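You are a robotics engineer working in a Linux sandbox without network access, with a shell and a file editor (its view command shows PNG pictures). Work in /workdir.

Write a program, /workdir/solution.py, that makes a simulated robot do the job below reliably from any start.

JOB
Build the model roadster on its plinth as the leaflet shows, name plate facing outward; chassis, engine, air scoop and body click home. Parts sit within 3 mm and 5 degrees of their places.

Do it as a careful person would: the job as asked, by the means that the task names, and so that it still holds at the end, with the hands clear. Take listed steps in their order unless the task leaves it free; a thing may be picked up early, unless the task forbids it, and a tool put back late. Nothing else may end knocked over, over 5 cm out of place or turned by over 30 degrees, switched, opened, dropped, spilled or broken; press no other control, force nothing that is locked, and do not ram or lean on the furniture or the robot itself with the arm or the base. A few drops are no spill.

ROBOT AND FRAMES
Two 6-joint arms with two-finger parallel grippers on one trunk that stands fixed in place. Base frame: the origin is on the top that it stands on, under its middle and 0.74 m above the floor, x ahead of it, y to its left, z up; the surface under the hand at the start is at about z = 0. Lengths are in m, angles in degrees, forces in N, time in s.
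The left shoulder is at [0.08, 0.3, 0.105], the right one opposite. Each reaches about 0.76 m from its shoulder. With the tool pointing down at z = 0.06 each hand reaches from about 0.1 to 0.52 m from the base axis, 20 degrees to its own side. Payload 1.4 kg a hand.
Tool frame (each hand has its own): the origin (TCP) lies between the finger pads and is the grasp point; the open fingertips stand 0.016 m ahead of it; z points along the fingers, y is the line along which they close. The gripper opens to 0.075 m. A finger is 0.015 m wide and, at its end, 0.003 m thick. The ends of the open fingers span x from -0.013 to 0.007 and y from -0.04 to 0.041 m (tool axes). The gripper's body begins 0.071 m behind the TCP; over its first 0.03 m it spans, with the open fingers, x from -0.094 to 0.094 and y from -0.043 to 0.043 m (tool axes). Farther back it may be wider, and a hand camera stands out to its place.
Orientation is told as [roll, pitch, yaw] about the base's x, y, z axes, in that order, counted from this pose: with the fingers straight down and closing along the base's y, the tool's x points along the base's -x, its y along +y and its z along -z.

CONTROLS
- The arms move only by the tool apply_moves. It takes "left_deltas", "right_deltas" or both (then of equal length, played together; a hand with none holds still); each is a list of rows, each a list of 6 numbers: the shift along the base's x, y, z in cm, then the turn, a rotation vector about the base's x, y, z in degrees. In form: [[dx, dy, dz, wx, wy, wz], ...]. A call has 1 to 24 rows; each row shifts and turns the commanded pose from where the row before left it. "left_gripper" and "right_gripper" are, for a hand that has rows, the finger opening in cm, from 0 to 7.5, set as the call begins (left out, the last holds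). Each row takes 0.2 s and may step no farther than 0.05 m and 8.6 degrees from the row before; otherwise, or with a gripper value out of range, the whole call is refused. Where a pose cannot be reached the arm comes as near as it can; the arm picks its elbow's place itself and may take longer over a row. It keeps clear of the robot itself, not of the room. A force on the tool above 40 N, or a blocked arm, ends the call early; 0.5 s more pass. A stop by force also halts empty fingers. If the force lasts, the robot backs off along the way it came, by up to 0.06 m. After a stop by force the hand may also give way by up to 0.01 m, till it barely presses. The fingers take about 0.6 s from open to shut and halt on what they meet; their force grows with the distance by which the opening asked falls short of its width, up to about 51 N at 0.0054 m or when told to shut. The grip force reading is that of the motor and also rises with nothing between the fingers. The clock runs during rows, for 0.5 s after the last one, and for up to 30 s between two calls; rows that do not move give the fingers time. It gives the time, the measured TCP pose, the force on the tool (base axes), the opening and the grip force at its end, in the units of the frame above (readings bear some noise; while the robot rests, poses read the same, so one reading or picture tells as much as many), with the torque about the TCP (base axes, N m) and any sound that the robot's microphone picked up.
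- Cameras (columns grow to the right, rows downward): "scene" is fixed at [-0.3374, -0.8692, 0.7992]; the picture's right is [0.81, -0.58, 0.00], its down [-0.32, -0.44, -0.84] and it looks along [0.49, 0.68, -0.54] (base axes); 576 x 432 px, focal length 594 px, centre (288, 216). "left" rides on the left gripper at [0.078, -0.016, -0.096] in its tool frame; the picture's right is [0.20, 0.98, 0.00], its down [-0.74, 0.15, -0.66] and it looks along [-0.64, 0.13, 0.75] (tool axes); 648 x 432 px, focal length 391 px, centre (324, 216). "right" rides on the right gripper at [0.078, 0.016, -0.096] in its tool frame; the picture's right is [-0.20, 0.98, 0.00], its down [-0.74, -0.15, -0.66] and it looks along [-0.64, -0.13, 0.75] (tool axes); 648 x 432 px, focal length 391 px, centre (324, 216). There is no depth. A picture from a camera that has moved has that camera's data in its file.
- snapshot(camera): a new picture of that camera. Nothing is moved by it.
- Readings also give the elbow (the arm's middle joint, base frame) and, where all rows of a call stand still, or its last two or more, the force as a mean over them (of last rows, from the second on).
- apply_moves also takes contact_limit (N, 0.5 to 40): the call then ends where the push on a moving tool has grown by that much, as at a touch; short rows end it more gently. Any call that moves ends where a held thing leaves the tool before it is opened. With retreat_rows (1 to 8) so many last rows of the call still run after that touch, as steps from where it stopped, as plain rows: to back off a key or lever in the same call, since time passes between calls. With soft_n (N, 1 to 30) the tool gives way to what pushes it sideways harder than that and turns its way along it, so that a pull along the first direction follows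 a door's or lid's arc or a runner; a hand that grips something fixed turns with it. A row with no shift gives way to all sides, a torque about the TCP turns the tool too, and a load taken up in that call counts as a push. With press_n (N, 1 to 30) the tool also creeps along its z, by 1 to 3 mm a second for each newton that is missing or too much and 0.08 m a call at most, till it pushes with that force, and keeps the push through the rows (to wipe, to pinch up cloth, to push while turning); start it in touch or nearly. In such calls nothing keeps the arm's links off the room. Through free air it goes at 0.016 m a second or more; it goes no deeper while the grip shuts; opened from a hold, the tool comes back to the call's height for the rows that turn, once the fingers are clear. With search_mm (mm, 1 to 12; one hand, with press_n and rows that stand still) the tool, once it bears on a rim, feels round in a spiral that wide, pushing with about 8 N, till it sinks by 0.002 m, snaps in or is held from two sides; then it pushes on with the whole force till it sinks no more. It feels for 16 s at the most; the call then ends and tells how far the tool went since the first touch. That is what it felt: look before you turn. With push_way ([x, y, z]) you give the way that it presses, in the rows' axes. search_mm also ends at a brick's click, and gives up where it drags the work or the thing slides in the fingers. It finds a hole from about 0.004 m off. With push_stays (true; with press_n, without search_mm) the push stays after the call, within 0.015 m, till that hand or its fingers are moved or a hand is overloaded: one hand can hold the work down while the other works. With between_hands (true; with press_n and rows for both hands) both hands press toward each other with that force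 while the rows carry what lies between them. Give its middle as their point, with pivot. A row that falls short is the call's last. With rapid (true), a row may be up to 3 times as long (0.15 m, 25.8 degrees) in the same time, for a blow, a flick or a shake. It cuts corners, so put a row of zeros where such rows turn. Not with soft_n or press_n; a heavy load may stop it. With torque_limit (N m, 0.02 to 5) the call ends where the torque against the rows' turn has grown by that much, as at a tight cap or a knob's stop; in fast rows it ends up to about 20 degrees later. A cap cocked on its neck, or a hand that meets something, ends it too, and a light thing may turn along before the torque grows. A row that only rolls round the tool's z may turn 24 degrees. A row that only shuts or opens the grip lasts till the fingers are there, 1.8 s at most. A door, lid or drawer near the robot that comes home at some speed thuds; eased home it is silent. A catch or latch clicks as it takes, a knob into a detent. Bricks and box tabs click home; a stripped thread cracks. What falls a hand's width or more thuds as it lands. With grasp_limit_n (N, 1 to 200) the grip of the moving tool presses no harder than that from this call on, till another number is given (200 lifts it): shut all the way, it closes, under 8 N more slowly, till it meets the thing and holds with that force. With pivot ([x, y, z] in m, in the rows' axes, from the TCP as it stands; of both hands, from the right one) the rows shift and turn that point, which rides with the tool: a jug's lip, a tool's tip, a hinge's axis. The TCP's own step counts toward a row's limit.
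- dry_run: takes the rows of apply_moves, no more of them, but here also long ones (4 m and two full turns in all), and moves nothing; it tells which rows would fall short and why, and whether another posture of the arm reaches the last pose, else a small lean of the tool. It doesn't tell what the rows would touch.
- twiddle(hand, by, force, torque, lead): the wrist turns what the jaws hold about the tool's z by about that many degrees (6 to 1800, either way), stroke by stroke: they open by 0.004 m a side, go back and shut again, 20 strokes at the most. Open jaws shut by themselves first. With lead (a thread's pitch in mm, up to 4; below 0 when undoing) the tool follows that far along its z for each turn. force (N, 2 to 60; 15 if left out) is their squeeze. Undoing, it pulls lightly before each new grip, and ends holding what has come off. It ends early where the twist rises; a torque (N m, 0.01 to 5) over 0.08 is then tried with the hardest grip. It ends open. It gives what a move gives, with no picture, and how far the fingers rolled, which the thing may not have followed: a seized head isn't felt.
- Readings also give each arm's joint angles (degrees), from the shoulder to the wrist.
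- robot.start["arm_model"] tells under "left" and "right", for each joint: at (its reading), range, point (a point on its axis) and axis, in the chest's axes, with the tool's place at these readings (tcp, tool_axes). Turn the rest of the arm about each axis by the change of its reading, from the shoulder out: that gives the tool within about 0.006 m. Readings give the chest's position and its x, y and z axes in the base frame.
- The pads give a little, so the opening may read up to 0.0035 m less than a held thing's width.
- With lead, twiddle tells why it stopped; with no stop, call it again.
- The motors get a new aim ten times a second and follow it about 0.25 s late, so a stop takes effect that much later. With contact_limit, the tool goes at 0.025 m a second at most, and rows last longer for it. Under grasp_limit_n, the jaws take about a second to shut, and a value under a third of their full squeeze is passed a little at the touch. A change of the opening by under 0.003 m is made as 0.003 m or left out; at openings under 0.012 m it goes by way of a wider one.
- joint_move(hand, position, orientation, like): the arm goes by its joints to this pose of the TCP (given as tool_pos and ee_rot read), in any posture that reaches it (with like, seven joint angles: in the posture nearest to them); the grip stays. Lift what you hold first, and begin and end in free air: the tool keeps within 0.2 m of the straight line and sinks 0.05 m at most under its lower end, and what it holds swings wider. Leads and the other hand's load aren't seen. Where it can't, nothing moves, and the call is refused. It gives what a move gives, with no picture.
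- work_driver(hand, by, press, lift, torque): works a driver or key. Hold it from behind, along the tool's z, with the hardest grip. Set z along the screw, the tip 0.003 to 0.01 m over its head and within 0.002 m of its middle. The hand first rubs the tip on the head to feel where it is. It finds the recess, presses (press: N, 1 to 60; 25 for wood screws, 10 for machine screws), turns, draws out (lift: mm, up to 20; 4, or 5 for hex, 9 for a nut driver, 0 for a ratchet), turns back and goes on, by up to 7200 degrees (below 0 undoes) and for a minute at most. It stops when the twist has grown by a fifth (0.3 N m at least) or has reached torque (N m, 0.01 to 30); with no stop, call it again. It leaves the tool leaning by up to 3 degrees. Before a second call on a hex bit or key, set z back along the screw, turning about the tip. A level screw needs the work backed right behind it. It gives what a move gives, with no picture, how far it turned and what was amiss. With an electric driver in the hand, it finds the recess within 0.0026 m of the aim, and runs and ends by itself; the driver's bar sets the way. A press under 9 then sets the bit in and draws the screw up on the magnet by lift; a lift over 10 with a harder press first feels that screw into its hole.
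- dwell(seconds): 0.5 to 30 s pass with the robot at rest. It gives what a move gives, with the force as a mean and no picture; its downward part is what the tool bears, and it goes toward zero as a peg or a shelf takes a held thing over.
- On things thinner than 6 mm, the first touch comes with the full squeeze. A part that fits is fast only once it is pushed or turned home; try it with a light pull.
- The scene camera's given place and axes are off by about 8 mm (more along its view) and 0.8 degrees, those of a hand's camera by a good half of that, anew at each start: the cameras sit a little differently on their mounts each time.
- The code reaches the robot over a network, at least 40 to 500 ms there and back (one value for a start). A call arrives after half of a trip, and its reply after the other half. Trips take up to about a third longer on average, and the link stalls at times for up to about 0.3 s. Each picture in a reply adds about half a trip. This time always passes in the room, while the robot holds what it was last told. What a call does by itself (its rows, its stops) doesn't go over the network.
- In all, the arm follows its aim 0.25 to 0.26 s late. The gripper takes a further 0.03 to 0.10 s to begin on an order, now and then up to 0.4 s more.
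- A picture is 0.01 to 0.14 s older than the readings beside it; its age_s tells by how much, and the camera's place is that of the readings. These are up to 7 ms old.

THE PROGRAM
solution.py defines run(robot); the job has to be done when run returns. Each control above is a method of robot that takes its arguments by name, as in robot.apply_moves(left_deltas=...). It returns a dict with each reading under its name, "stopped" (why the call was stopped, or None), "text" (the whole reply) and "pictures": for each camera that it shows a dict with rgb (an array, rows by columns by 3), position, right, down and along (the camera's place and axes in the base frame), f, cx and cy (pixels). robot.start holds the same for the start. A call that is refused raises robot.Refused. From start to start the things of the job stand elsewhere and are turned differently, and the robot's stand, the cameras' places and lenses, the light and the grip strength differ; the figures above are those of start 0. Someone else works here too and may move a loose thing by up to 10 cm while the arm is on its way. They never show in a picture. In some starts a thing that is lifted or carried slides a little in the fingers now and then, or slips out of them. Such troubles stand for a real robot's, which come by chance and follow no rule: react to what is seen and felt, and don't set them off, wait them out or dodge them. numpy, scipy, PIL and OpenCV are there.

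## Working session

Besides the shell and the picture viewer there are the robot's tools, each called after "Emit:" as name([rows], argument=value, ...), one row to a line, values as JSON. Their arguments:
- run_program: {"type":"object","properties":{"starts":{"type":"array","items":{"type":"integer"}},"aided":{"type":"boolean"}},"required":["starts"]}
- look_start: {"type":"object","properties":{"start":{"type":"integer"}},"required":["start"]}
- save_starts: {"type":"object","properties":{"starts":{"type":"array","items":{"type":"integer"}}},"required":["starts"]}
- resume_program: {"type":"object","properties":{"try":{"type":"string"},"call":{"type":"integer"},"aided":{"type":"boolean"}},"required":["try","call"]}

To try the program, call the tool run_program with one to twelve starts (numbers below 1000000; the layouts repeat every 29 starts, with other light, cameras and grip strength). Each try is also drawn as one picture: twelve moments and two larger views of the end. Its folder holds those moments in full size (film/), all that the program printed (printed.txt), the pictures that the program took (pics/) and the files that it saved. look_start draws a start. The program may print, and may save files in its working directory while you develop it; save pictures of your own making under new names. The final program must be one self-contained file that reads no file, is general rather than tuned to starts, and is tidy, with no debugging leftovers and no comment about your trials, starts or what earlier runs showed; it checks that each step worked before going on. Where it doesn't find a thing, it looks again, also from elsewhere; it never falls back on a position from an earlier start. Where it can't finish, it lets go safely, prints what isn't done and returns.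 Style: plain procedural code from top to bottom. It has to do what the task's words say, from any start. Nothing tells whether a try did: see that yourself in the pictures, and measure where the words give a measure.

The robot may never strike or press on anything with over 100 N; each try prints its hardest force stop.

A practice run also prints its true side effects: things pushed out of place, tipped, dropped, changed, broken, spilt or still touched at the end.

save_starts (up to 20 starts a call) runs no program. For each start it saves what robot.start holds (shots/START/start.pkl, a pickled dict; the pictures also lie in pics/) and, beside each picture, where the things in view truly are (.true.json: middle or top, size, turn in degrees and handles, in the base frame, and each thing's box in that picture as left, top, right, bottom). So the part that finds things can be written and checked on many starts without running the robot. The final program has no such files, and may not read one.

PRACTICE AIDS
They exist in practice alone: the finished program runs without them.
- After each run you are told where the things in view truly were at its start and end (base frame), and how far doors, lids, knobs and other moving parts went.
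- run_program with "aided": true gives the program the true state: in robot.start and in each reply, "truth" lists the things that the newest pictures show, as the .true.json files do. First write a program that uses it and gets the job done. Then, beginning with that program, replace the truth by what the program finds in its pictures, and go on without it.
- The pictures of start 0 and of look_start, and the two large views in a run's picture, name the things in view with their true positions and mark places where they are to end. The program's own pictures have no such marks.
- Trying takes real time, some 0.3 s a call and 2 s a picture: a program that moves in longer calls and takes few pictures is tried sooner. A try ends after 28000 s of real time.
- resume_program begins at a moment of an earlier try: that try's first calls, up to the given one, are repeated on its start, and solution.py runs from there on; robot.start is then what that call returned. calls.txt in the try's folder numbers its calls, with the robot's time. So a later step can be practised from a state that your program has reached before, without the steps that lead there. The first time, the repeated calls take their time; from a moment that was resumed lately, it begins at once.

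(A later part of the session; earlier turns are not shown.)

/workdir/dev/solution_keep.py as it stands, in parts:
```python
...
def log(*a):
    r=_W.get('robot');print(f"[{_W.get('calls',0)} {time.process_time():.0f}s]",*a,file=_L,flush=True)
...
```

```bash
cd /workdir && sed -n 345,425p runs/044_start220/calls.txt | cut -c1-230; cat runs/044_start220/printed.txt; cat dev/replay.py; cat dev/mkworld.py; cat dev/tail_plate.py
```

```text
345 657.4 s apply_moves
346 658.3 s apply_moves
347 658.4 s snapshot
348 660.5 s apply_moves
349 660.5 s snapshot
350 664.3 s apply_moves
351 665.1 s apply_moves
352 666.5 s apply_moves
353 667.7 s apply_moves
354 667.8 s dry_run
355 671.2 s apply_moves
356 671.3 s dry_run
357 672.5 s apply_moves
358 672.6 s dry_run
359 673.8 s apply_moves
360 675.0 s apply_moves
361 680.7 s apply_moves
362 682.3 s apply_moves
363 683.1 s apply_moves
364 684.9 s apply_moves
365 686.4 s apply_moves
366 686.4 s dry_run
367 688.0 s apply_moves
368 688.2 s dry_run
369 690.8 s apply_moves
370 690.9 s snapshot
371 696.0 s apply_moves
372 701.1 s apply_moves
373 701.2 s snapshot
374 701.5 s dry_run
375 704.5 s apply_moves
376 704.6 s snapshot
377 737.2 s apply_moves
378 737.3 s snapshot
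379 739.2 s apply_moves
380 739.3 s snapshot
381 744.2 s apply_moves
382 744.5 s dry_run
383 747.7 s apply_moves
384 747.8 s snapshot
385 748.1 s dry_run
386 751.3 s apply_moves
387 757.0 s apply_moves
388 757.2 s dry_run
389 759.2 s apply_moves
390 759.2 s snapshot
391 766.1 s dry_run
392 771.4 s apply_moves
393 773.4 s apply_moves
394 779.0 s apply_moves
395 780.2 s apply_moves
396 780.3 s snapshot
397 780.8 s dry_run
398 785.8 s apply_moves
399 785.9 s snapshot
400 802.1 s apply_moves
401 802.2 s snapshot
402 804.5 s apply_moves
403 804.6 s snapshot
404 807.2 s apply_moves
405 807.2 s snapshot
406 809.4 s apply_moves
407 809.7 s snapshot
408 811.5 s apply_moves
409 811.6 s snapshot
410 811.9 s dry_run
411 814.5 s apply_moves
412 814.6 s snapshot
413 818.6 s apply_moves
414 818.6 s snapshot
415 821.0 s apply_moves
416 821.1 s snapshot
417 825.6 s apply_moves
418 829.7 s apply_moves
419 829.8 s snapshot
420 832.0 s apply_moves
421 832.0 s snapshot
422 834.8 s apply_moves
423 834.9 s snapshot
424 837.1 s apply_moves
425 837.1 s snapshot
Not done: air scoop, seat, seat, body, spare wheel, windscreen, name plate
exec(open("/workdir/dev/lib.py").read())
class FR:
    pass
def replay(run):
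    rd=rundir(run);st=pickle.load(open(f"/workdir/shots/{rd.split('start')[-1]}/start.pkl",'rb'))
    r=FR();r.start=st;arms=[new_arm(r,h) for h in SIDES]
    fs=[f for f in sorted(glob.glob(rd+'/pics/*.png'),key=lambda f:int(os.path.basename(f).split('_')[0])) if 'scene' not in f][2:]
    def get(f,opening=.075):
        a=arms[f.endswith('right.png')];j=json.load(open(f[:-3]+'json'));rgb=cv2.imread(f)[:,:,::-1].copy()
        ang=solve(a['side'],camera_pose(j)@inv(a['read_mount']))
        p=dict(arm=a,angles=ang,opening=opening,rgb=rgb,f=j['f'],centre=np.array([j['cx'],j['cy']])-.5,pose=tool_at(a,ang)@a['mount'],tone=cv2.GaussianBlur(TONES[rgb],(0,0),.6),cam=a['hand'],name=os.path.basename(f))
        if opening is None:
            own=dict(p,pose=a['mount'],free=np.ones(rgb.shape[:2],bool));own['free'][300:]=False;sc=[]
            os_=np.arange(0,76,1.5)*MM
            for o in os_:
                F=fingers_at(np.eye(4),o);w=[]
                for m,T in F:
                    i=outline(own,m,T,F,150);w+=list(match_edges(own,carry(T,m['edge'][i]),m['way'][i],2)[1])
                sc.append(np.mean(w))
            p['opening']=os_[np.argmax(sc)]
        p['free']=beside_gripper(p);return p
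    pics=[get(f) for f in fs[:16]]
    for a in arms:
        own=[p for p in pics if p['arm'] is a];find_mount(a,own);find_grey(a,own)
    floors=find_floors(arms,pics,1) or find_floors(arms,pics,-1)
    world=dict(arms=arms,things=floors,plinth=floors[2],in_vain=[])
    for a in arms: a['angles']=mirrored(a,PARK)
    return world,fs[16:],get
exec(open("/workdir/dev/replay.py").read())
run=sys.argv[1]
w,fs,get=replay(run)
pics=[get(f) for f in sorted(glob.glob(rundir(run)+'/pics/*.png'),key=lambda f:int(os.path.basename(f).split('_')[0])) if 'scene' not in f][2:18]
w['things'].append(find_leaflet(pics,w['things']))
if len(sys.argv)>2:
    x,y,a=map(float,sys.argv[2:5]);w['plinth']['pose']=pose(spin(2,a*DEG),(x*MM,y*MM,0))
pickle.dump(dict(arms=[{k:v for k,v in a.items() if k!='robot'} for a in w['arms']],things=[(t['kind'],t['pose']) for t in w['things']]),open('/workdir/dev/world.pkl','wb'))
def _run(robot):
    d=pickle.load(open('/workdir/dev/world.pkl','rb'));arms=d['arms'];r=robot.dwell(seconds=.5)
    for a in arms:
        a['robot']=robot;a['angles']=a['aim']=solve(a['side'],read_pose(r,a['hand']));a['opening']=r[a['hand']+'_opening']
    things=[new_thing(k,T) for k,T in d['things']]
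    things+=[dict(new_thing(s[0],place_for(things,s)),built=s) for s in STEPS[:-1]]
    things.append(new_thing('name plate',place_for(things,RACKS[2])))
    world=dict(arms=arms,things=things,plinth=things[2],in_vain=[]);_W['world']=world
    _W['pics']=300
    build_car(world)
    for a in arms: park(world,a)
```

```bash
cd /workdir && cat src/45_move.py; cat src/20_parts.py | sed -n 1,400p | grep -n -A25 "^GRIPS\|^STEPS\|air scoop" | head -150
```

```text
# ---------------------------------------------------------------- moving

PLAY = np.radians([0.13, 0, 0, 0, 0.1, 0.1])
LAG = np.radians([0.15, 0.32, 0.2, 0.21, 0.18, 0.19]) + PLAY

# An arm's errors: the shift and turn of its foot, each joint's offset, each joint's sag per N m, the shift and turn of its tool.
USUAL_ERRORS = np.r_[0, 0, 0, np.radians([0, -0.9, 0]), np.zeros(6), np.radians([0, 0.03, 0.03, 0.27, 0.27, 0]),
                     -0.9 * MM, 0, -1.5 * MM, 0, 0, 0]


def read_pose(reply, hand):
    R = Rotation.from_euler("xyz", reply[hand + "_ee_rot"], degrees=True).as_matrix()
    return pose(R @ DOWNWARD, reply[hand + "_tool_pos"])


def camera_pose(shot):
    return pose(Rotation.from_matrix(np.c_[shot["right"], shot["down"], shot["along"]]).as_matrix(), shot["position"])


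def new_arm(robot, hand):
    tool = read_pose(robot.start, hand)
    angles = solve(SIDES[hand], tool)
    mount = inv(tool) @ camera_pose(robot.start["pictures"][hand])
    return {"robot": robot, "hand": hand, "side": SIDES[hand], "angles": angles, "aim": angles, "bias": np.zeros(6),
            "errors": USUAL_ERRORS, "read_mount": mount, "mount": mount, "opening": robot.start[hand + "_opening"],
            "load": None, "failures": [], "clicked": False}


def mirrored(arm, degrees):
    """Joint angles given for the left arm, for either arm."""
    return np.radians(degrees) * np.array([arm["side"], 1, 1, 1, arm["side"], arm["side"]])


def tool_now(arm):
    return tool_at(arm, arm["angles"])


def follow_motors(arm, tool):
    """Take in a reading of the tool's pose; a joint with play moves only once its motor has crossed that."""
    motors = solve(arm["side"], tool)
    arm["angles"] = arm["angles"].clip(motors - PLAY, motors + PLAY)


def stops_along(arm, path):
    """Joint angles, a row apart, that take the commanded pose through these."""
    stops, pace = [arm["aim"]], 0.7 if arm["load"] else 1
    for goal in path:
        fine = links(arm["side"], np.linspace(stops[-1], goal, 9))[:, 6]
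        count = 8 * max(max(d / 0.04, a / (7.5 * DEG)) for d, a in map(apart, fine, fine[1:])) / pace
        stops += list(np.linspace(stops[-1], goal, int(count) + 2)[1:])
    return np.array(stops)


def drive(arm, path, opening=None):
    """Command the arm through joint angles, listening for a snap or a pop. Tells whether it ran to their end."""
    hand, stops = arm["hand"], stops_along(arm, path)
    grip = {} if opening is None else {hand + "_gripper": float(np.clip(opening * 100, 0, 7.5))}
    for some in (stops[first:first + 25] for first in range(0, len(stops) - 1, 24)):
        poses = links(arm["side"], some)[:, 6]
        rows = {hand + "_deltas": [(between(A, B) / np.repeat([0.01, DEG], 3)).tolist() for A, B in zip(poses, poses[1:])]}
        try:
            if own_room(arm, some, 0.075).min() < 0.03 and "short" in arm["robot"].dry_run(**rows)["text"]:
                arm["failures"].append((path[-1], 4))
                return False
            reply = arm["robot"].apply_moves(**rows, **grip)
        except arm["robot"].Refused:
            return False
        follow_motors(arm, read_pose(reply, hand))
        arm["aim"], arm["opening"] = some[-1], reply[hand + "_opening"]
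        snapped, popped = reply["text"].rfind("snap"), reply["text"].rfind("pop")
        arm["clicked"] = arm["clicked"] if snapped == popped else snapped > popped
        if "leant" in reply["text"]:
            arm["failures"].append((arm["angles"], 4))
        if reply["stopped"] or "short" in reply["text"]:
            arm["aim"], arm["bias"] = arm["angles"], np.zeros(6)
            return False
    return True


def set_fingers(arm, opening):
    return drive(arm, [arm["aim"]] * 5, opening)


def lag_between(begin, end):
    """By how much the joints trail their command after a move."""
    return LAG * np.tanh((end - begin) / (0.12 * DEG))


def learn_bias(arm, begin):
    """Learn from a move through free air by how much the joints stand off their command, their lag aside."""
    miss = arm["aim"] - arm["angles"] - lag_between(begin, arm["angles"]) - arm["bias"]
    arm["bias"] = arm["bias"] + 0.25 * miss.clip(-0.6 * DEG, 0.6 * DEG)


def glide(arm, goal, step=0.004):
    """Move the tool straight to a pose, allowing for the lag of the joints."""
    begin = tool_now(arm)
    move = between(begin, goal)
    count = int(max(np.linalg.norm(move[:3]), 0.15 * np.linalg.norm(move[3:])) / step) + 1
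    path = angles_for(arm, np.array([nudged(begin, move * k / count) for k in range(1, count + 1)]))
    return leeway(path).min() > 0 and drive(arm, list(path + lag_between(arm["angles"], path[-1]) + arm["bias"]))


def settle(arm, goal, within=MM, tries=3):
    """Bring the tool to a pose in free air, as nearly as friction lets it. Tells whether it came near."""
    for k in range(tries + 1):
        miss, begin = between(tool_now(arm), goal), arm["angles"]
        if k == tries or np.linalg.norm(miss[:3] * (1, 1, 0.6)) < within and np.linalg.norm(miss[3:]) < DEG:
            return np.linalg.norm(miss[:3]) < 0.005
        if not glide(arm, goal):
            return False
        learn_bias(arm, begin)


def push(arm, stances, force, point):
    """Wind the joints up from each of these tool poses in turn, so that the tool presses down at a point with this force.

    The arm is stiffest along a slant, so a shift away from the last pose would ease or add to the force; that is made up for.
    """
    angles = angles_for(arm, np.array(stances))
    if not np.isfinite(angles).all():
        return False
    J = jacobian(arm, angles[-1], point)[:3]
    eased = 0.7 * (angles - angles[-1]) @ J.T @ np.linalg.inv(J / STIFFNESS @ J.T)[2]
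    aims = (angles + arm["bias"] - np.outer(force + eased, J[2] / STIFFNESS)).clip(LOWEST + DEG, HIGHEST - DEG)
    return drive(arm, [(arm["aim"] + aims[0]) / 2, *aims, aims[-1]])


def holding(arm):
    """Whether the fingers stand as far apart as the part that they took."""
    return abs(arm["opening"] - arm["width"] + 0.0015) < 0.0035 and arm["opening"] > 0.001
154:       "air scoop": kit_item(scoop_shape(), 0.6)}
155-FINGERS = {s: build(finger_shape(s), 1.5) for s in (-1, 1)}
156-PALM = build([(block((-94, 12), both(43), (-170, -71)), "black", "sharp")], 10)
157-FLOORS = ("chassis board", "coach board", "plinth")
158-
159-# Where the fingers take each part: the point between them, the axis along which they close, the width there,
160-# how far their tips reach beyond that point, and a cost.
161:GRIPS = {"rear axle": [((0, 0, 0), 0, 6, 6, 0)], "front axle": [((0, 0, 0), 0, 6, 6, 0)],
162-         "chassis": [((0, 0, 8), 1, 49.8, 5, 0), ((0, 0, 10), 1, 49.8, 3.5, 1),
163-                     ((22, 0, 8), 1, 49.8, 5, 1.5), ((-22, 0, 9), 1, 49.8, 5, 1.5)],
164-         "engine": [((0, 0, 12), 1, 35.6, 5.5, 0), ((1.6, 0, 10), 0, 35, 4, 0.5)],
165-         "radiator": [((0.3, 0, 21), 0, 11.4, 6, 0), ((0, 0, 24.5), 1, 30, 3.5, 0.7), ((0, 0, 15), 2, 30, 3, 2),
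166-                      ((0, 0, 23.5), 1, 30, 1, 2.5), ((0, 7, 15), 2, 30, 3, 3), ((0, -7, 15), 2, 30, 3, 3),
167-                      ((0, 0, 15), 2, 30, -1, 5)],
168:         "air scoop": [((0, 0, 9), 1, 13.8, 3.7, 0), ((0.2, 0, 9), 0, 22.2, 3.7, 0.5), ((0, 0, 7.5), 2, 15, 4, 1)],
169-         "seat": [((-13.2, 0, 22), 0, 7, 6, 0), ((-13.2, 0, 24), 1, 19.6, 5, 1), ((-13.2, 0, 27), 1, 19.6, 2, 1.5),
170-                  ((0, 0, 6), 1, 20, 3.5, 0.7), ((3, 0, 5), 2, 9.9, 4, 1)],
171-         "body": [((-4, 0, 14), 1, 57.6, 6, 0), ((8, 0, 15), 1, 57.6, 5, 0.7)],
172-         "spare wheel": [((0, 0, 5.5), 1, 30, 3, 0), ((0, 0, 6), 1, 30, 1.5, 1.5)],
173-         "windscreen": [((0, 0, 21), 0, 3.8, 6, 0), ((0, 0, 21), 1, 48, 4, 1.5), ((0, 0, 26), 1, 48, 0, 3),
174-                        ((0, 0, 23), 1, 48, -1, 4), ((0, 0, 23), 1, 48, -2.5, 5)],
175-         "name plate": [((0, 0, 18), 1, 4, 6, 0), ((0, 0, 18), 0, 54, 4, 1.5), ((0, 0, 23), 0, 54, 0, 3),
176-                        ((0, 0, 20), 0, 54, -1, 4), ((0, 0, 20), 0, 54, -2.5, 5)]}
177-
178-# The leaflet's steps: the part, the floor that it goes on, its place and turn there, the depth of its socket,
179-# and whether it clicks. The racks on the coach board are told in the same way.
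180:STEPS = (("rear axle", "plinth", (-58, 0, 33, 0), 3, False), ("front axle", "plinth", (66, 0, 30, 0), 3, False),
181-         ("chassis", "plinth", (4, 0, 28.4, 0), 10, True), ("engine", "plinth", (50, 0, 42.3, 0), 7, True),
182:         ("radiator", "plinth", (81.1, 0, 42.3, 0), 7.5, False), ("air scoop", "plinth", (50, 0, 59.1, 0), 5, True),
183-         ("seat", "plinth", (-26, 11.5, 47.4, 0), 6, False), ("seat", "plinth", (-26, -11.5, 47.4, 0), 6, False),
184-         ("body", "plinth", (-24, 0, 42.3, 0), 5, True), ("spare wheel", "plinth", (-63.3, 0, 68.3, 0), 7, False),
185-         ("windscreen", "plinth", (5.6, 0, 59.3, 0), 8.5, False), ("name plate", "plinth", (0, -66, 13.4, 0), 8.5, False))
186-RACKS = (("spare wheel", "coach board", (65, 5, 10.5, 0), 5.5, False),
187-         ("windscreen", "coach board", (-55.5, 78.3, 6, -90), 7, False),
188-         ("name plate", "coach board", (49.7, 78.3, 5.5, 0), 7, False),
189-         ("name plate", "coach board", (49.7, 78.3, 5.5, 180), 7, False))
190-
191-# The hand cannot tilt far enough to stand a sheet that lay flat quite upright, so that one is left leaning in its rack.
192-LEANING = tuple((kind, floor, (*place, lean), *socket) for kind, floor, place, *socket in RACKS[1:] for lean in both(12))
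```

```bash
cd /workdir && ls runs/044_start220/pics | grep png | tr '\n' ' ' | cut -c1-3000; cat dev/sheet.py
```

```text
000_left.png 000_right.png 000_scene.png 005_left.png 008_left.png 010_left.png 012_left.png 015_left.png 018_left.png 022_left.png 024_left.png 028_right.png 031_right.png 033_right.png 035_right.png 038_right.png 041_right.png 045_right.png 047_right.png 053_left.png 060_right.png 066_left.png 069_left.png 078_left.png 084_left.png 087_left.png 100_left.png 103_left.png 105_left.png 109_left.png 111_left.png 120_left.png 124_left.png 127_left.png 139_left.png 143_right.png 145_right.png 148_right.png 154_left.png 159_left.png 168_left.png 173_left.png 175_left.png 194_left.png 197_left.png 199_left.png 201_left.png 209_left.png 214_left.png 217_left.png 236_left.png 240_right.png 245_left.png 247_left.png 257_left.png 259_left.png 262_left.png 272_left.png 274_right.png 283_left.png 285_left.png 287_left.png 289_left.png 292_left.png 301_left.png 304_left.png 319_left.png 323_right.png 327_left.png 331_left.png 352_left.png 356_left.png 358_left.png 373_left.png 376_right.png 390_left.png 392_right.png 414_left.png 417_right.png 420_right.png 423_right.png 425_right.png 429_left.png 435_right.png 442_left.png 445_left.png 447_left.png 449_left.png 451_left.png 453_left.png 455_left.png 458_left.png 460_left.png 463_left.png 466_right.png 468_right.png 470_right.png 472_right.png 474_right.png 477_right.png 480_right.png 482_right.png 486_left.png 490_right.png 492_right.png 496_left.png 498_left.png 500_left.png 502_left.png 504_left.png 508_left.png 510_left.png 512_left.png 515_right.png 517_right.png 519_right.png 521_right.png 523_right.png 526_right.png 529_right.png 531_right.png 535_left.png 537_left.png 541_left.png 543_left.png 545_left.png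 547_left.png 549_left.png 551_left.png 554_left.png 556_left.png 558_left.png 561_right.png 564_right.png 566_right.png 568_right.png 570_right.png 573_right.png 576_right.png 578_right.png 581_right.png 585_right.png 590_left.png 593_left.png 595_left.png 597_left.png 599_left.png 601_left.png 603_left.png 605_left.png 607_left.png 610_right.png 613_right.png 615_right.png 617_right.png 619_right.png 621_right.png 624_right.png 626_right.png 629_left.png 631_left.png 635_left.png 
import glob,os,cv2,numpy as np,sys
run,a,b=sys.argv[1],int(sys.argv[2]),int(sys.argv[3])
num=lambda f:int(os.path.basename(f).split('_')[0])
fs=sorted(glob.glob(f'/workdir/runs/{run}/pics/*.png'),key=num)[3:]
S=[l.split() for l in open(f'/workdir/runs/{run}/calls.txt')];S=[l for l in S if l[0].isdigit() and l[3]=='snapshot']
fs=[(f,s) for f,s in zip(fs,S) if a<=num(f)<=b]
print(len(fs))
for k in range(0,len(fs),36):
    ims=[]
    for f,s in fs[k:k+36]:
        im=cv2.resize(np.uint8(255*(cv2.imread(f)/255.)**.75),(324,216),interpolation=cv2.INTER_AREA);cv2.putText(im,f"{os.path.basename(f)[:-4]} c{s[0]} {s[1]}",(3,14),0,.5,(0,255,255),1);ims.append(im)
    ims+=[np.zeros_like(ims[0])]*(-len(ims)%6)
    cv2.imwrite(f'/tmp/m{k//36}.jpg',np.vstack([np.hstack(ims[i:i+6]) for i in range(0,len(ims),6)]))
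```

```bash
cd /workdir && python - <<'E'
import cv2,numpy as np
fs=['356_left','358_left','373_left','376_right','390_left','392_right','414_left','417_right','420_right']
ims=[]
for f in fs:
    im=cv2.imread(f'runs/044_start220/pics/{f}.png');im=np.uint8(255*(im/255.)**.8);cv2.putText(im,f,(5,20),0,.7,(0,255,255),2);ims.append(im)
cv2.imwrite('/tmp/a.jpg',np.vstack([np.hstack(ims[i:i+3]) for i in range(0,9,3)]))
E
sed -n 300,372p runs/044_start220/calls.txt | tr '\n' ';'
```

```text
300 590.9 s apply_moves;301 591.0 s dry_run;302 591.8 s apply_moves;303 591.9 s dry_run;304 593.6 s apply_moves;305 593.7 s dry_run;306 595.3 s apply_moves;307 595.4 s dry_run;308 597.2 s apply_moves;309 597.3 s dry_run;310 598.5 s apply_moves;311 598.6 s snapshot;312 599.7 s dry_run;313 605.1 s apply_moves;314 606.0 s apply_moves;315 606.0 s snapshot;316 608.4 s apply_moves;317 608.5 s snapshot;318 610.1 s apply_moves;319 610.9 s apply_moves;320 612.3 s apply_moves;321 613.5 s apply_moves;322 617.1 s apply_moves;323 617.2 s dry_run;324 620.8 s apply_moves;325 620.9 s dry_run;326 624.7 s apply_moves;327 625.9 s apply_moves;328 626.9 s apply_moves;329 627.9 s apply_moves;330 628.7 s apply_moves;331 628.8 s snapshot;332 635.8 s apply_moves;333 637.3 s apply_moves;334 637.4 s snapshot;335 641.1 s apply_moves;336 642.5 s apply_moves;337 643.7 s apply_moves;338 643.8 s dry_run;339 647.1 s apply_moves;340 647.2 s dry_run;341 650.9 s apply_moves;342 651.0 s dry_run;343 655.1 s apply_moves;344 656.3 s apply_moves;345 657.4 s apply_moves;346 658.3 s apply_moves;347 658.4 s snapshot;348 660.5 s apply_moves;349 660.5 s snapshot;350 664.3 s apply_moves;351 665.1 s apply_moves;352 666.5 s apply_moves;353 667.7 s apply_moves;354 667.8 s dry_run;355 671.2 s apply_moves;356 671.3 s dry_run;357 672.5 s apply_moves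;358 672.6 s dry_run;359 673.8 s apply_moves;360 675.0 s apply_moves;361 680.7 s apply_moves;362 682.3 s apply_moves;363 683.1 s apply_moves;364 684.9 s apply_moves;365 686.4 s apply_moves;366 686.4 s dry_run;367 688.0 s apply_moves;368 688.2 s dry_run;369 690.8 s apply_moves;370 690.9 s snapshot;371 696.0 s apply_moves;372 701.1 s apply_moves;
```

View /tmp/a.jpg

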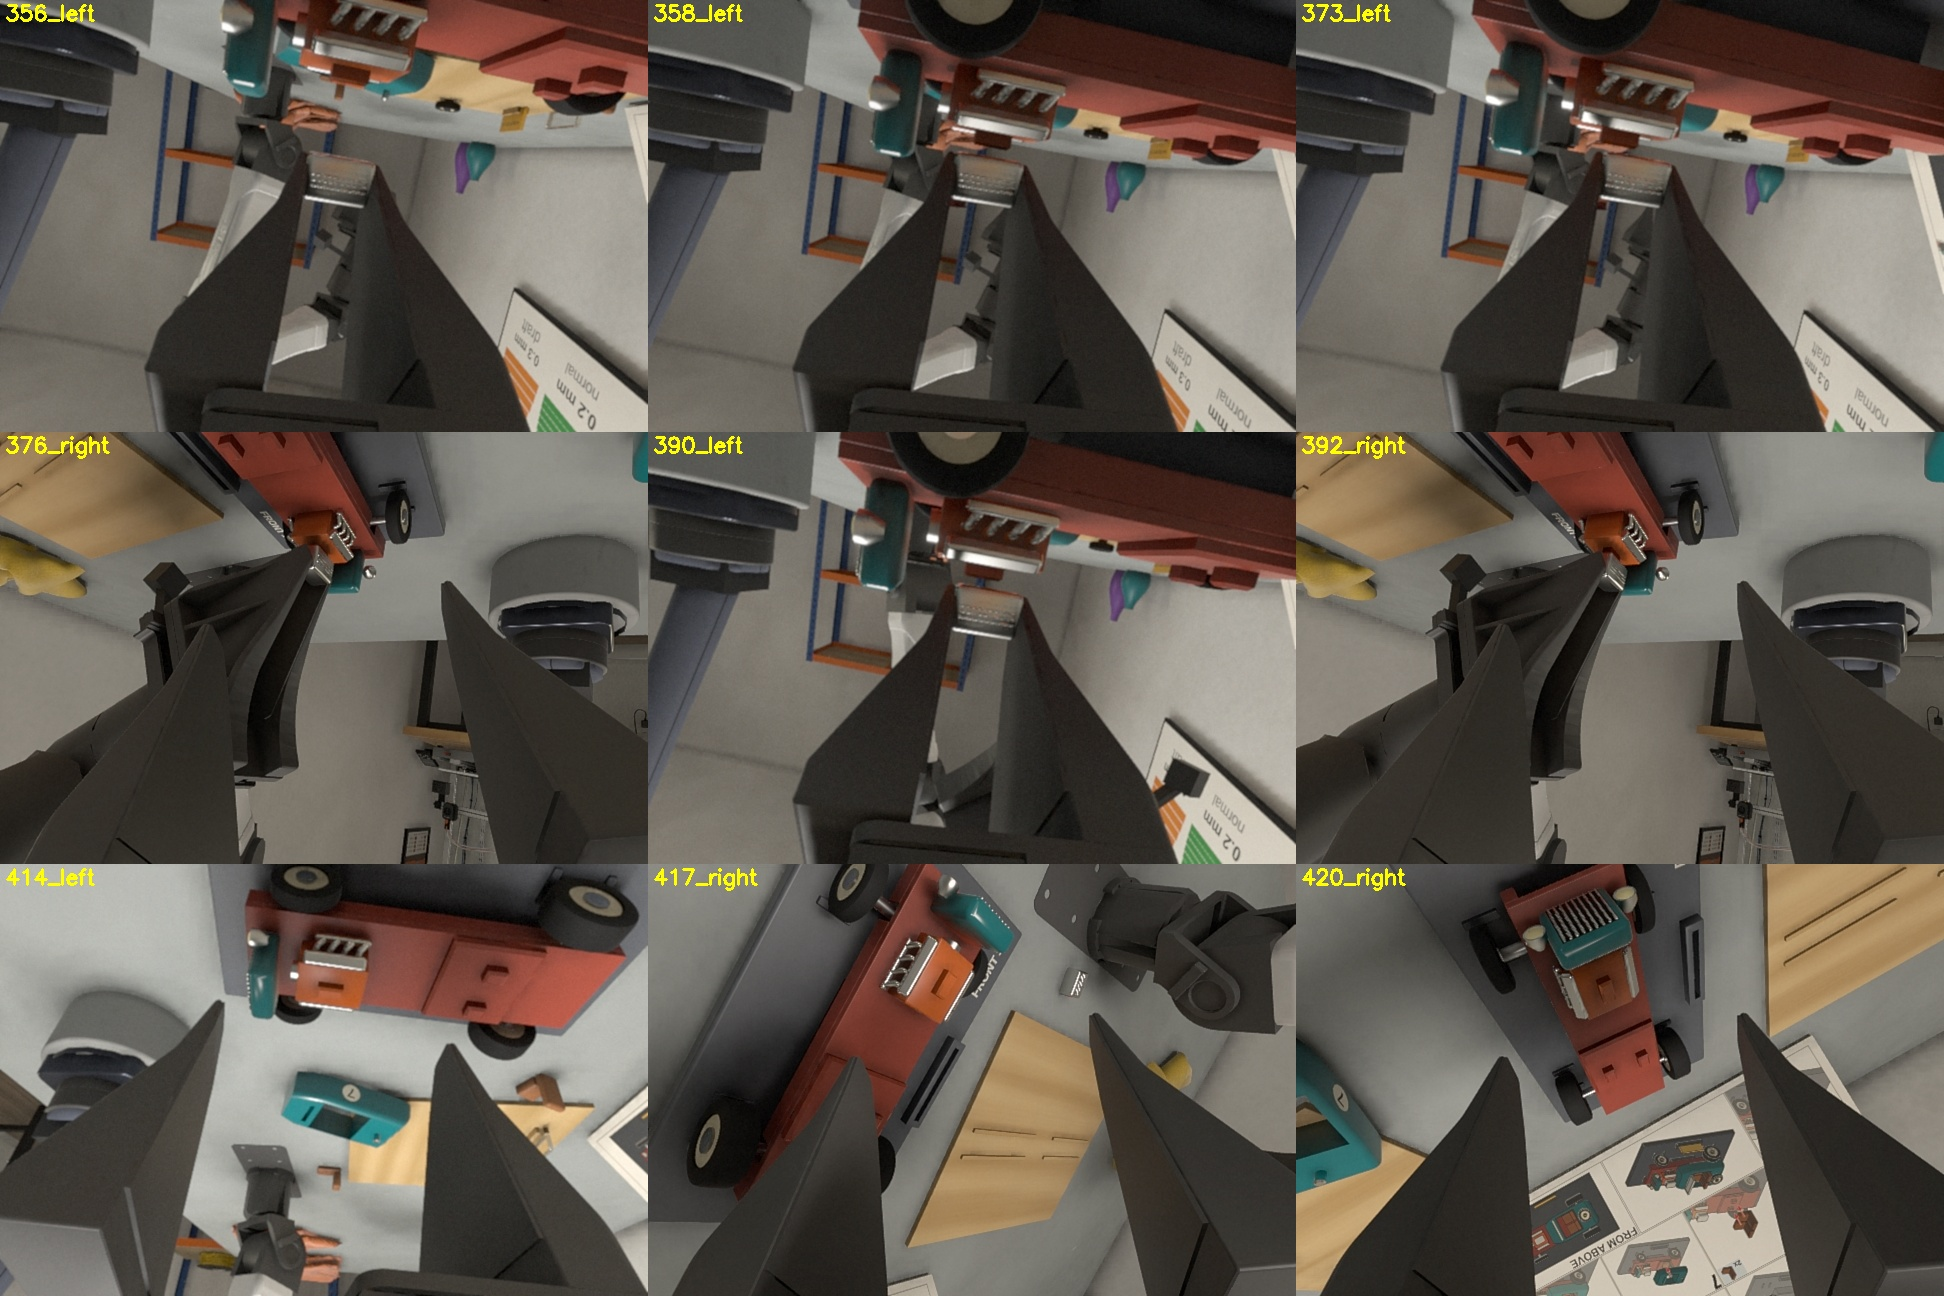

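```bash
cd /workdir && cat dev/tail.py | head -120; ls runs | tr '\n' ' '; ls runs/*/log.txt | wc -l
```

```text
# ======== dev
import pickle,time,os
np.set_printoptions(precision=1,suppress=True,linewidth=200)
SC=np.r_[[MM]*3,[DEG]*3]
_L=open('log.txt','w');_n=[0];_W={}
def log(*a):
    r=_W.get('robot');print(f"[{_W.get('calls',0)} {time.process_time():.0f}s]",*a,file=_L,flush=True)
def draw(pic,things,others=(),size=420,pad=25):
    im=(255*(pic['rgb'][:,:,::-1]/255.)**.7).astype(np.uint8)
    P=[project(pic,carry(T,m['edge'][outline(pic,m,T,list(things)+list(others),1200)]))[0] for m,T in things]
    A=np.vstack([project(pic,carry(T,m['corners']))[0] for m,T in things]).clip(0,(647,431))
    x0,y0=np.maximum(A.min(0)-pad,0).astype(int);x1,y1=(A.max(0)+pad).astype(int);im=im[y0:y1,x0:x1]
    sc=size/max(im.shape[:2]);im=cv2.resize(im,None,fx=sc,fy=sc,interpolation=cv2.INTER_CUBIC)
    for k,p in enumerate(P):
        for u,v in ((p-[x0,y0]+.5)*sc-.5): cv2.circle(im,(int(u*16),int(v*16)),6,[(0,255,0),(255,0,255),(0,255,255),(255,255,0)][k%4],-1,cv2.LINE_8,4)
    return cv2.rotate(im,cv2.ROTATE_180)
def save(tag,im):
    _n[0]+=1;os.makedirs('o',exist_ok=True);cv2.putText(im,f'{_n[0]} {tag}',(3,14),0,.45,(0,0,0),3);cv2.putText(im,f'{_n[0]} {tag}',(3,14),0,.45,(0,255,255));cv2.imwrite(f'o/{_n[0]:03d}.jpg',im,[1,92]);return f'#{_n[0]}'
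def slim(p): return dict({k:p[k] for k in('pose','f','centre','opening','angles')},rgb=cv2.imencode('.png',p['rgb'])[1],hand=p['arm']['hand'],grey=p['arm']['grey'],mount=p['arm']['mount'])
def dump(**k):
    k['errors']={a['hand']:a['errors'] for a in _W['world']['arms']};k['things']=[{a:b for a,b in t.items() if a!='model'} for t in _W['world']['things']];pickle.dump(k,open(f'o/{_n[0]:03d}.pkl','wb'))
def odd(text): return [l for l in text.split('\n') if l and not l.startswith(('left_','right_','clock','chest')) and 'allow a turn' not in l and 'stops so far' not in l and 'every row is in reach' not in l]
def where(m,T): return (carry(T,m['middle'])/MM).round(),'yaw',round(heading(T)/DEG),'up',T[2,:3].round(2).tolist()
def note(tag,*a):
    if tag=='inspect':
        th,views,found,raw=a;T=found[0][2];ims=[draw(v,[(th['model'],T)],size=260,pad=12) for v in views]
        s=save(th['kind'],np.hstack([np.pad(i,((0,262-i.shape[0]),(0,2),(0,0))) for i in ims]));dump(tag=tag,kind=th['kind'],pics=[slim(v) for v in raw],T=T,T0=th['pose'])
        log('inspect',th['kind'],s,*where(th['model'],T),[(round(float(w),2),int(gap_between(th['model'],B,T)[1]/DEG)) for w,_,B in found[:4]],round(found[0][1],1))
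    elif tag=='refit':
        things,pic,T,found,others=a;D=T@inv(things[0]['pose']);s=save('refit '+things[0]['kind'],draw(pic,[(t['model'],D@t['pose']) for t in things],others,600 if things[0]['kind']=='plinth' else 420));dump(tag=tag,pics=[slim(pic)],T=T,kinds=[t['kind'] for t in things])
        log('  refit',things[0]['kind'],s,round(found,2),between(things[0]['pose'],T)/SC)
    elif tag=='load':
        th,pics,T,found,d,others,tool,held,bite=a;ims=[draw(p,[(th['model'],T)],others,pad=45) for p in pics];s=save('load',np.hstack([np.pad(i,((0,422-i.shape[0]),(0,2),(0,0))) for i in ims]));dump(tag=tag,pics=[slim(p) for p in pics],T=T,kind=th['kind'],tool=tool,held=held,bite=bite);log('  load'+'2'*(len(pics)>1),s,round(found,2),d/SC)
    elif tag=='slip':
        th,pics,others,fs=a
        if pics:
            ims=[draw(p,[(th['model'],th['pose'])],others) for p in pics];s=save('slip',np.hstack([np.pad(i,((0,422-i.shape[0]),(0,2),(0,0))) for i in ims]));dump(tag=tag,pics=[slim(p) for p in pics],kind=th['kind'])
        log('SLIP',th['kind'],s if pics else '',len(pics),[round(float(abs(unit(p['pose'][:3,3]-th['pose'][:3,3])@th['pose'][:3,1])),2) for p in pics],[(round(float(a),2),float(b)) for a,b in sorted(fs)[::-1][:3]])
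    elif tag=='gripped': log('  gripped',round(a[0]['opening']/MM,1),'of',round(a[1]['width']/MM,1),between(np.eye(4),a[2])/SC)
    elif tag=='hover': log('  hover',a[0]/SC)
    elif tag=='down': log('  down',a[2],int(a[3]),a[1]/SC,round(a[0]['opening']/MM,1))
    elif tag=='survey': _W['world']=a[0];log('survey',[(t['kind'][:5],*(middle_of(t)[:2]/MM).round().astype(int).tolist()) for t in a[0]['things'] if not t['built']])
    elif tag=='plan':
        th,leg=a;tl=lambda T:int(np.arccos(np.clip(-(T@leg['grasp'])[2,2],-1,1))/DEG)
        log('PLAN',th['kind'],*(['none'] if leg is None else [leg['arm']['hand'],'final' if leg['final'] else ('lay-by',where(th['model'],leg['target'])),'width',round(leg['width']/MM),'tilt',tl(th['pose']),tl(leg['target'])]))
    elif tag=='check':
        world,th,pics,goal,fs=a;s=save('check',draw(pics[-1],[(th['model'],th['pose'])],bodies(car_of(world))));dump(tag=tag,pics=[slim(p) for p in pics],T=th['pose'],kind=th['kind'],goal=goal)
        log('  check',s,[round(float(f),2) for f in fs],between(goal,like(th['model'],th['pose'],goal))/SC)
    else: log(tag,*a)
class Proxy:
    def __init__(s,r): s.r=r;s.start=r.start;s.Refused=r.Refused
    def __getattr__(s,n):
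        def f(*a,**k):
            r=getattr(s.r,n)(*a,**k);_W['calls']=_W.get('calls',0)+1
            _W['pics']=_W.get('pics',0)+(n=='snapshot')
            if _W['pics']>400: raise StopIteration
            if n!='snapshot' and (odd(r['text']) or r['stopped']): log('   !!',odd(r['text']),r['stopped'])
            if r.get('truth'): _W['truth']=r['truth']
            return r
        return f
_run=run
def run(robot):
    try: _run(Proxy(robot))
    except StopIteration: log('CAPPED')
    except Exception:
        import traceback;log(traceback.format_exc());raise
    log('END',_W['pics']);cv2.imwrite('end.jpg',robot.snapshot(camera='scene')['pictures']['scene']['rgb'][:,:,::-1])
002_start1 004_start22 005_start22 006_start14 007_start18 007_start24 008_start24 009_start1 010_start0 010_start12 010_start17 010_start19 010_start2 010_start4 011_start0 012_start0 013_start0 014_start0 015_start0 016_start0 016_start5 017_start0 017_start11 017_start3 017_start5 017_start6 017_start9 018_start6 019_start0 019_start6 020_start0 020_start6 021_start6 022_start1 022_start10 022_start12 022_start17 022_start18 022_start2 022_start4 022_start9 023_start0 024_start18 025_start0 025_start10 025_start17 025_start18 025_start2 025_start21 025_start22 025_start25 025_start3 025_start9 026_start34 026_start35 026_start36 026_start37 026_start40 026_start42 026_start43 026_start44 026_start47 026_start51 027_start45 027_start48 027_start49 027_start52 027_start53 027_start55 027_start56 027_start57 027_start65 027_start80 029_start101 029_start102 029_start104 029_start105 029_start112 029_start87 029_start88 029_start89 029_start91 029_start93 029_start95 029_start99 031_start116 031_start117 031_start118 031_start121 031_start126 031_start128 031_start130 031_start133 031_start134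 031_start138 031_start140 031_start141 032_start119 032_start122 032_start123 032_start124 032_start125 032_start127 032_start129 032_start145 032_start150 032_start163 032_start167 032_start170 036_start124 037_start120 037_start131 037_start132 037_start135 037_start136 037_start137 037_start139 037_start142 037_start143 037_start144 037_start146 037_start147 039_start131 040_start148 040_start152 040_start153 040_start155 040_start156 040_start157 040_start158 040_start159 040_start160 040_start162 040_start166 040_start169 041_start174 041_start175 041_start176 041_start178 041_start179 041_start180 041_start183 041_start190 041_start192 041_start193 041_start194 041_start196 043_start175 044_start197 044_start199 044_start200 044_start201 044_start202 044_start204 044_start206 044_start210 044_start211 044_start215 044_start220 044_start227 104
```

```bash
cd /workdir && python - <<'E'
import cv2,numpy as np
fs=['319_left','323_right','327_left','331_left','352_left','435_right']
ims=[]
for f in fs:
    im=cv2.imread(f'runs/044_start220/pics/{f}.png');im=np.uint8(255*(im/255.)**.8);cv2.putText(im,f,(5,20),0,.7,(0,255,255),2);ims.append(im)
cv2.imwrite('/tmp/a.jpg',np.vstack([np.hstack(ims[i:i+3]) for i in range(0,6,3)]))
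E
```

```text
(no output)
```

View /tmp/a.jpg

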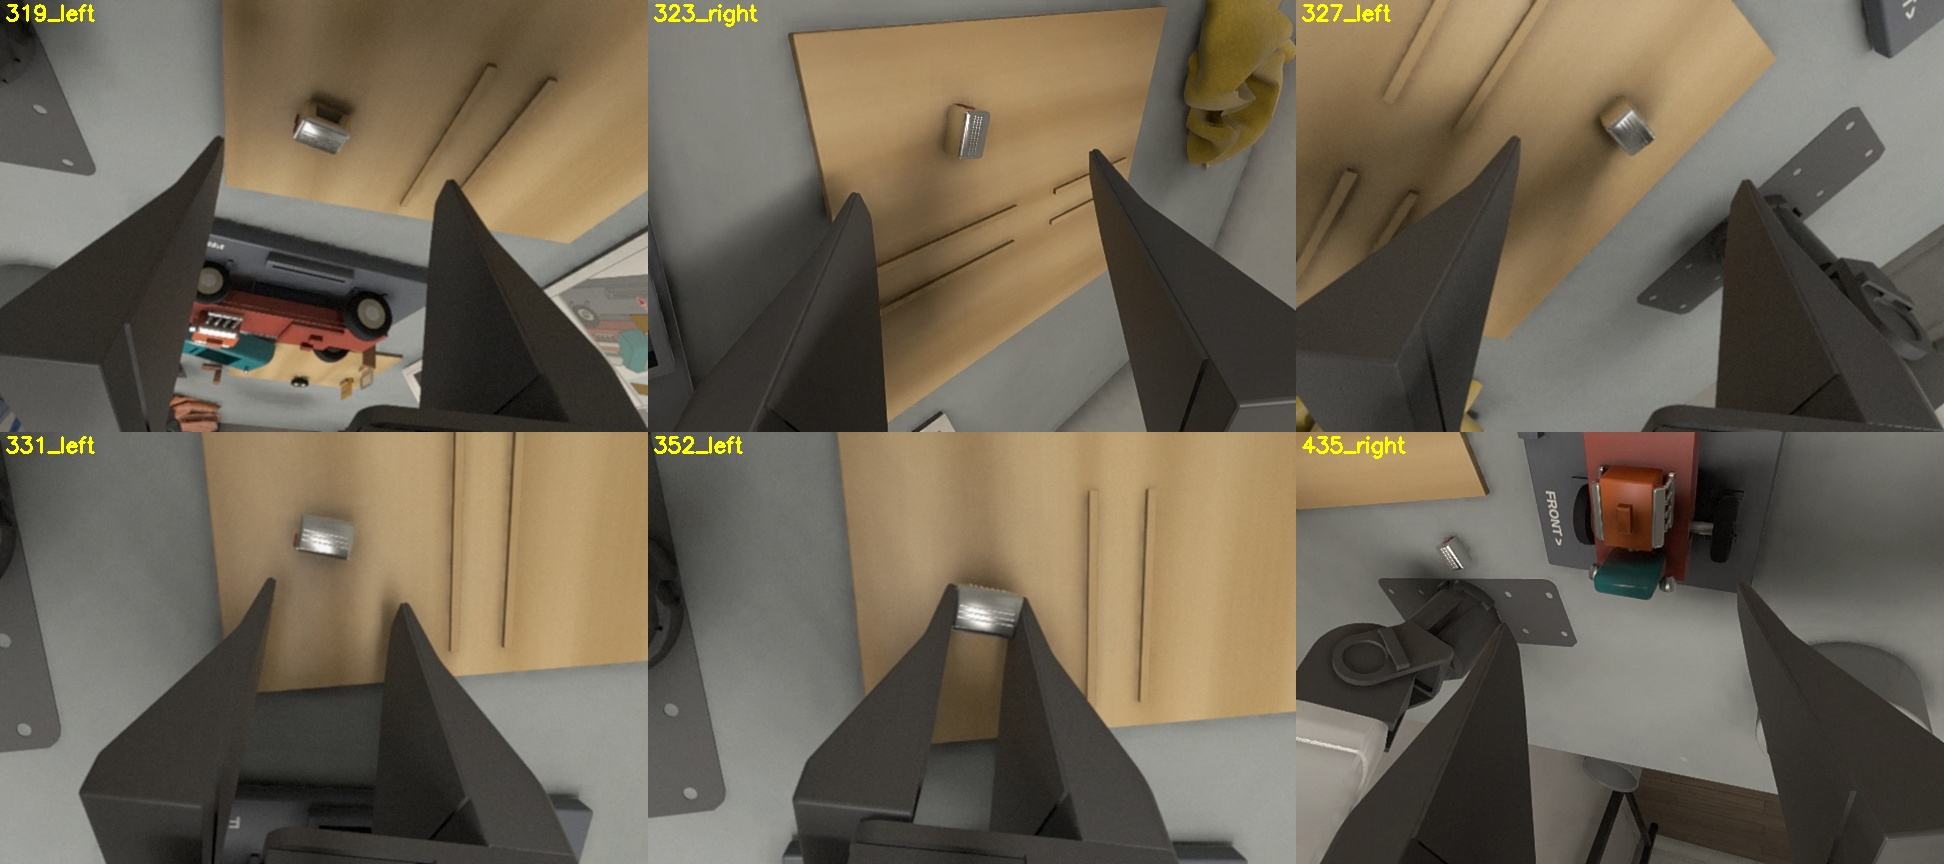

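```bash
cd /workdir && python - <<'E'
import glob,re,collections
st=collections.defaultdict(list)
for f in sorted(glob.glob('runs/0[34]*/log.txt')+glob.glob('runs/029*/log.txt')):
    L=open(f).read().split('\n')
    ev=[]
    for l in L:
        m=re.match(r'\[(\d+) \d+s\] PLAN (chassis|engine|air scoop|body) (left|right) (final|.*) width (\d+) tilt (\d+) (\d+)',l)
        if m: ev.append((m[2],f"{'F' if m[4]=='final' else 'L'}w{m[5]}:{m[6]}>{m[7]}"))
        m=re.match(r'\[(\d+) \d+s\] DONE (chassis|engine|air scoop|body)',l)
        if m: ev.append((m[2],'ok'))
        m=re.match(r'\[(\d+) \d+s\] PLAN (chassis|engine|air scoop|body) none',l)
        if m: ev.append((m[2],'none'))
    for k in ('chassis','engine','air scoop','body'):
        s=[e for a,e in ev if a==k]
        if s and (len(s)>2 or s[-1]!='ok'): print(f.split('/')[1],k,' '.join(s))
        st[k].append(len(s)-1)
for k in st: print(k,collections.Counter(st[k]))
E
```

```text
029_start104 air scoop Lw22:14>15 Lw15:0>0 Fw22:30>60 Fw14:0>0 ok
029_start105 air scoop Lw22:3>0 Fw14:7>7 ok
029_start105 body Fw58:22>22 Fw58:22>22 Fw58:22>22 Fw58:22>22 Fw58:22>22 Fw58:22>22 ok
029_start112 air scoop Lw22:5>7 Lw22:13>15 Fw22:30>60 ok
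029_start88 chassis Lw50:0>0 Fw50:7>7 ok
029_start88 body Fw58:0>0 Fw58:14>15 Fw58:14>14 ok
029_start93 body Lw58:7>7 Fw58:7>7 ok
029_start95 chassis Lw50:3>0 Lw50:3>0 Fw50:7>7 ok
029_start95 body Lw58:0>0 Fw58:7>7 ok
029_start99 air scoop Lw15:0>0 Fw22:30>59 ok
031_start117 chassis Lw50:8>7 Fw50:0>0 Fw50:0>0 ok
031_start121 body Fw58:7>7 Fw58:29>22 ok
031_start126 chassis Lw50:4>7 Fw50:0>0 ok
031_start128 air scoop Lw15:0>0 Fw22:29>59 Fw14:10>7 ok
031_start133 air scoop Lw22:15>15 Fw22:37>52 Fw14:0>0 ok
031_start134 air scoop none Lw22:9>0 Lw22:8>7 Fw14:0>0 ok
031_start138 body Fw58:5>7 Lw58:6>0 Fw58:7>7 ok
031_start141 air scoop Lw22:15>15 Fw22:37>52 Lw22:50>37 Lw22:42>23 Fw14:15>15 ok
032_start119 engine Fw36:37>37 Fw36:0>0 ok
032_start119 air scoop Lw14:0>0 Fw14:7>7 ok
032_start122 body Lw58:0>0 Fw58:7>7 ok
032_start123 body Lw58:0>0 Fw58:7>7 ok
032_start124 chassis Lw50:3>0 Fw50:0>0 ok
032_start124 body Lw58:0>0 Fw58:7>7 ok
032_start129 body Lw58:7>7 Fw58:7>7 ok
032_start150 air scoop Fw14:7>6 Fw22:7>7 ok
032_start163 air scoop Lw22:1>0 Fw14:0>0 ok
032_start167 air scoop Fw22:30>52 Fw14:7>7 ok
032_start170 air scoop Lw22:15>15 Lw22:0>0 none none Fw22:30>60 Fw14:14>14 ok
040_start148 engine Fw36:37>37 Fw36:0>0 ok
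040_start148 air scoop Lw14:1>0 Fw14:7>7 ok
040_start152 body Lw58:0>0 Fw58:7>7 ok
040_start153 chassis Lw50:3>0 Fw50:7>6 ok
040_start153 body Lw58:0>0 Fw58:7>7 ok
040_start155 chassis Lw50:4>7 Fw50:7>7 ok
040_start157 air scoop Lw15:0>0 Fw22:29>59 Lw22:17>7 Fw14:0>0 ok
040_start158 body Lw58:7>7 Fw58:7>7 ok
040_start162 air scoop Lw15:0>0 Lw22:37>37 Fw22:29>59 Fw14:0>0 ok
040_start166 air scoop Lw22:22>22 Fw22:30>60 Fw14:15>15 ok
040_start166 body Lw58:0>0 Fw58:7>7 ok
040_start169 air scoop Fw22:28>44 Fw14:7>7 ok
chassis Counter({1: 41, 2: 5, 3: 2, -1: 2})
engine Counter({1: 46, 2: 2, -1: 2})
air scoop Counter({1: 30, 2: 8, 4: 4, 3: 4, -1: 2, 5: 1, 6: 1})
body Counter({1: 34, 2: 11, 3: 2, -1: 2, 6: 1})
```

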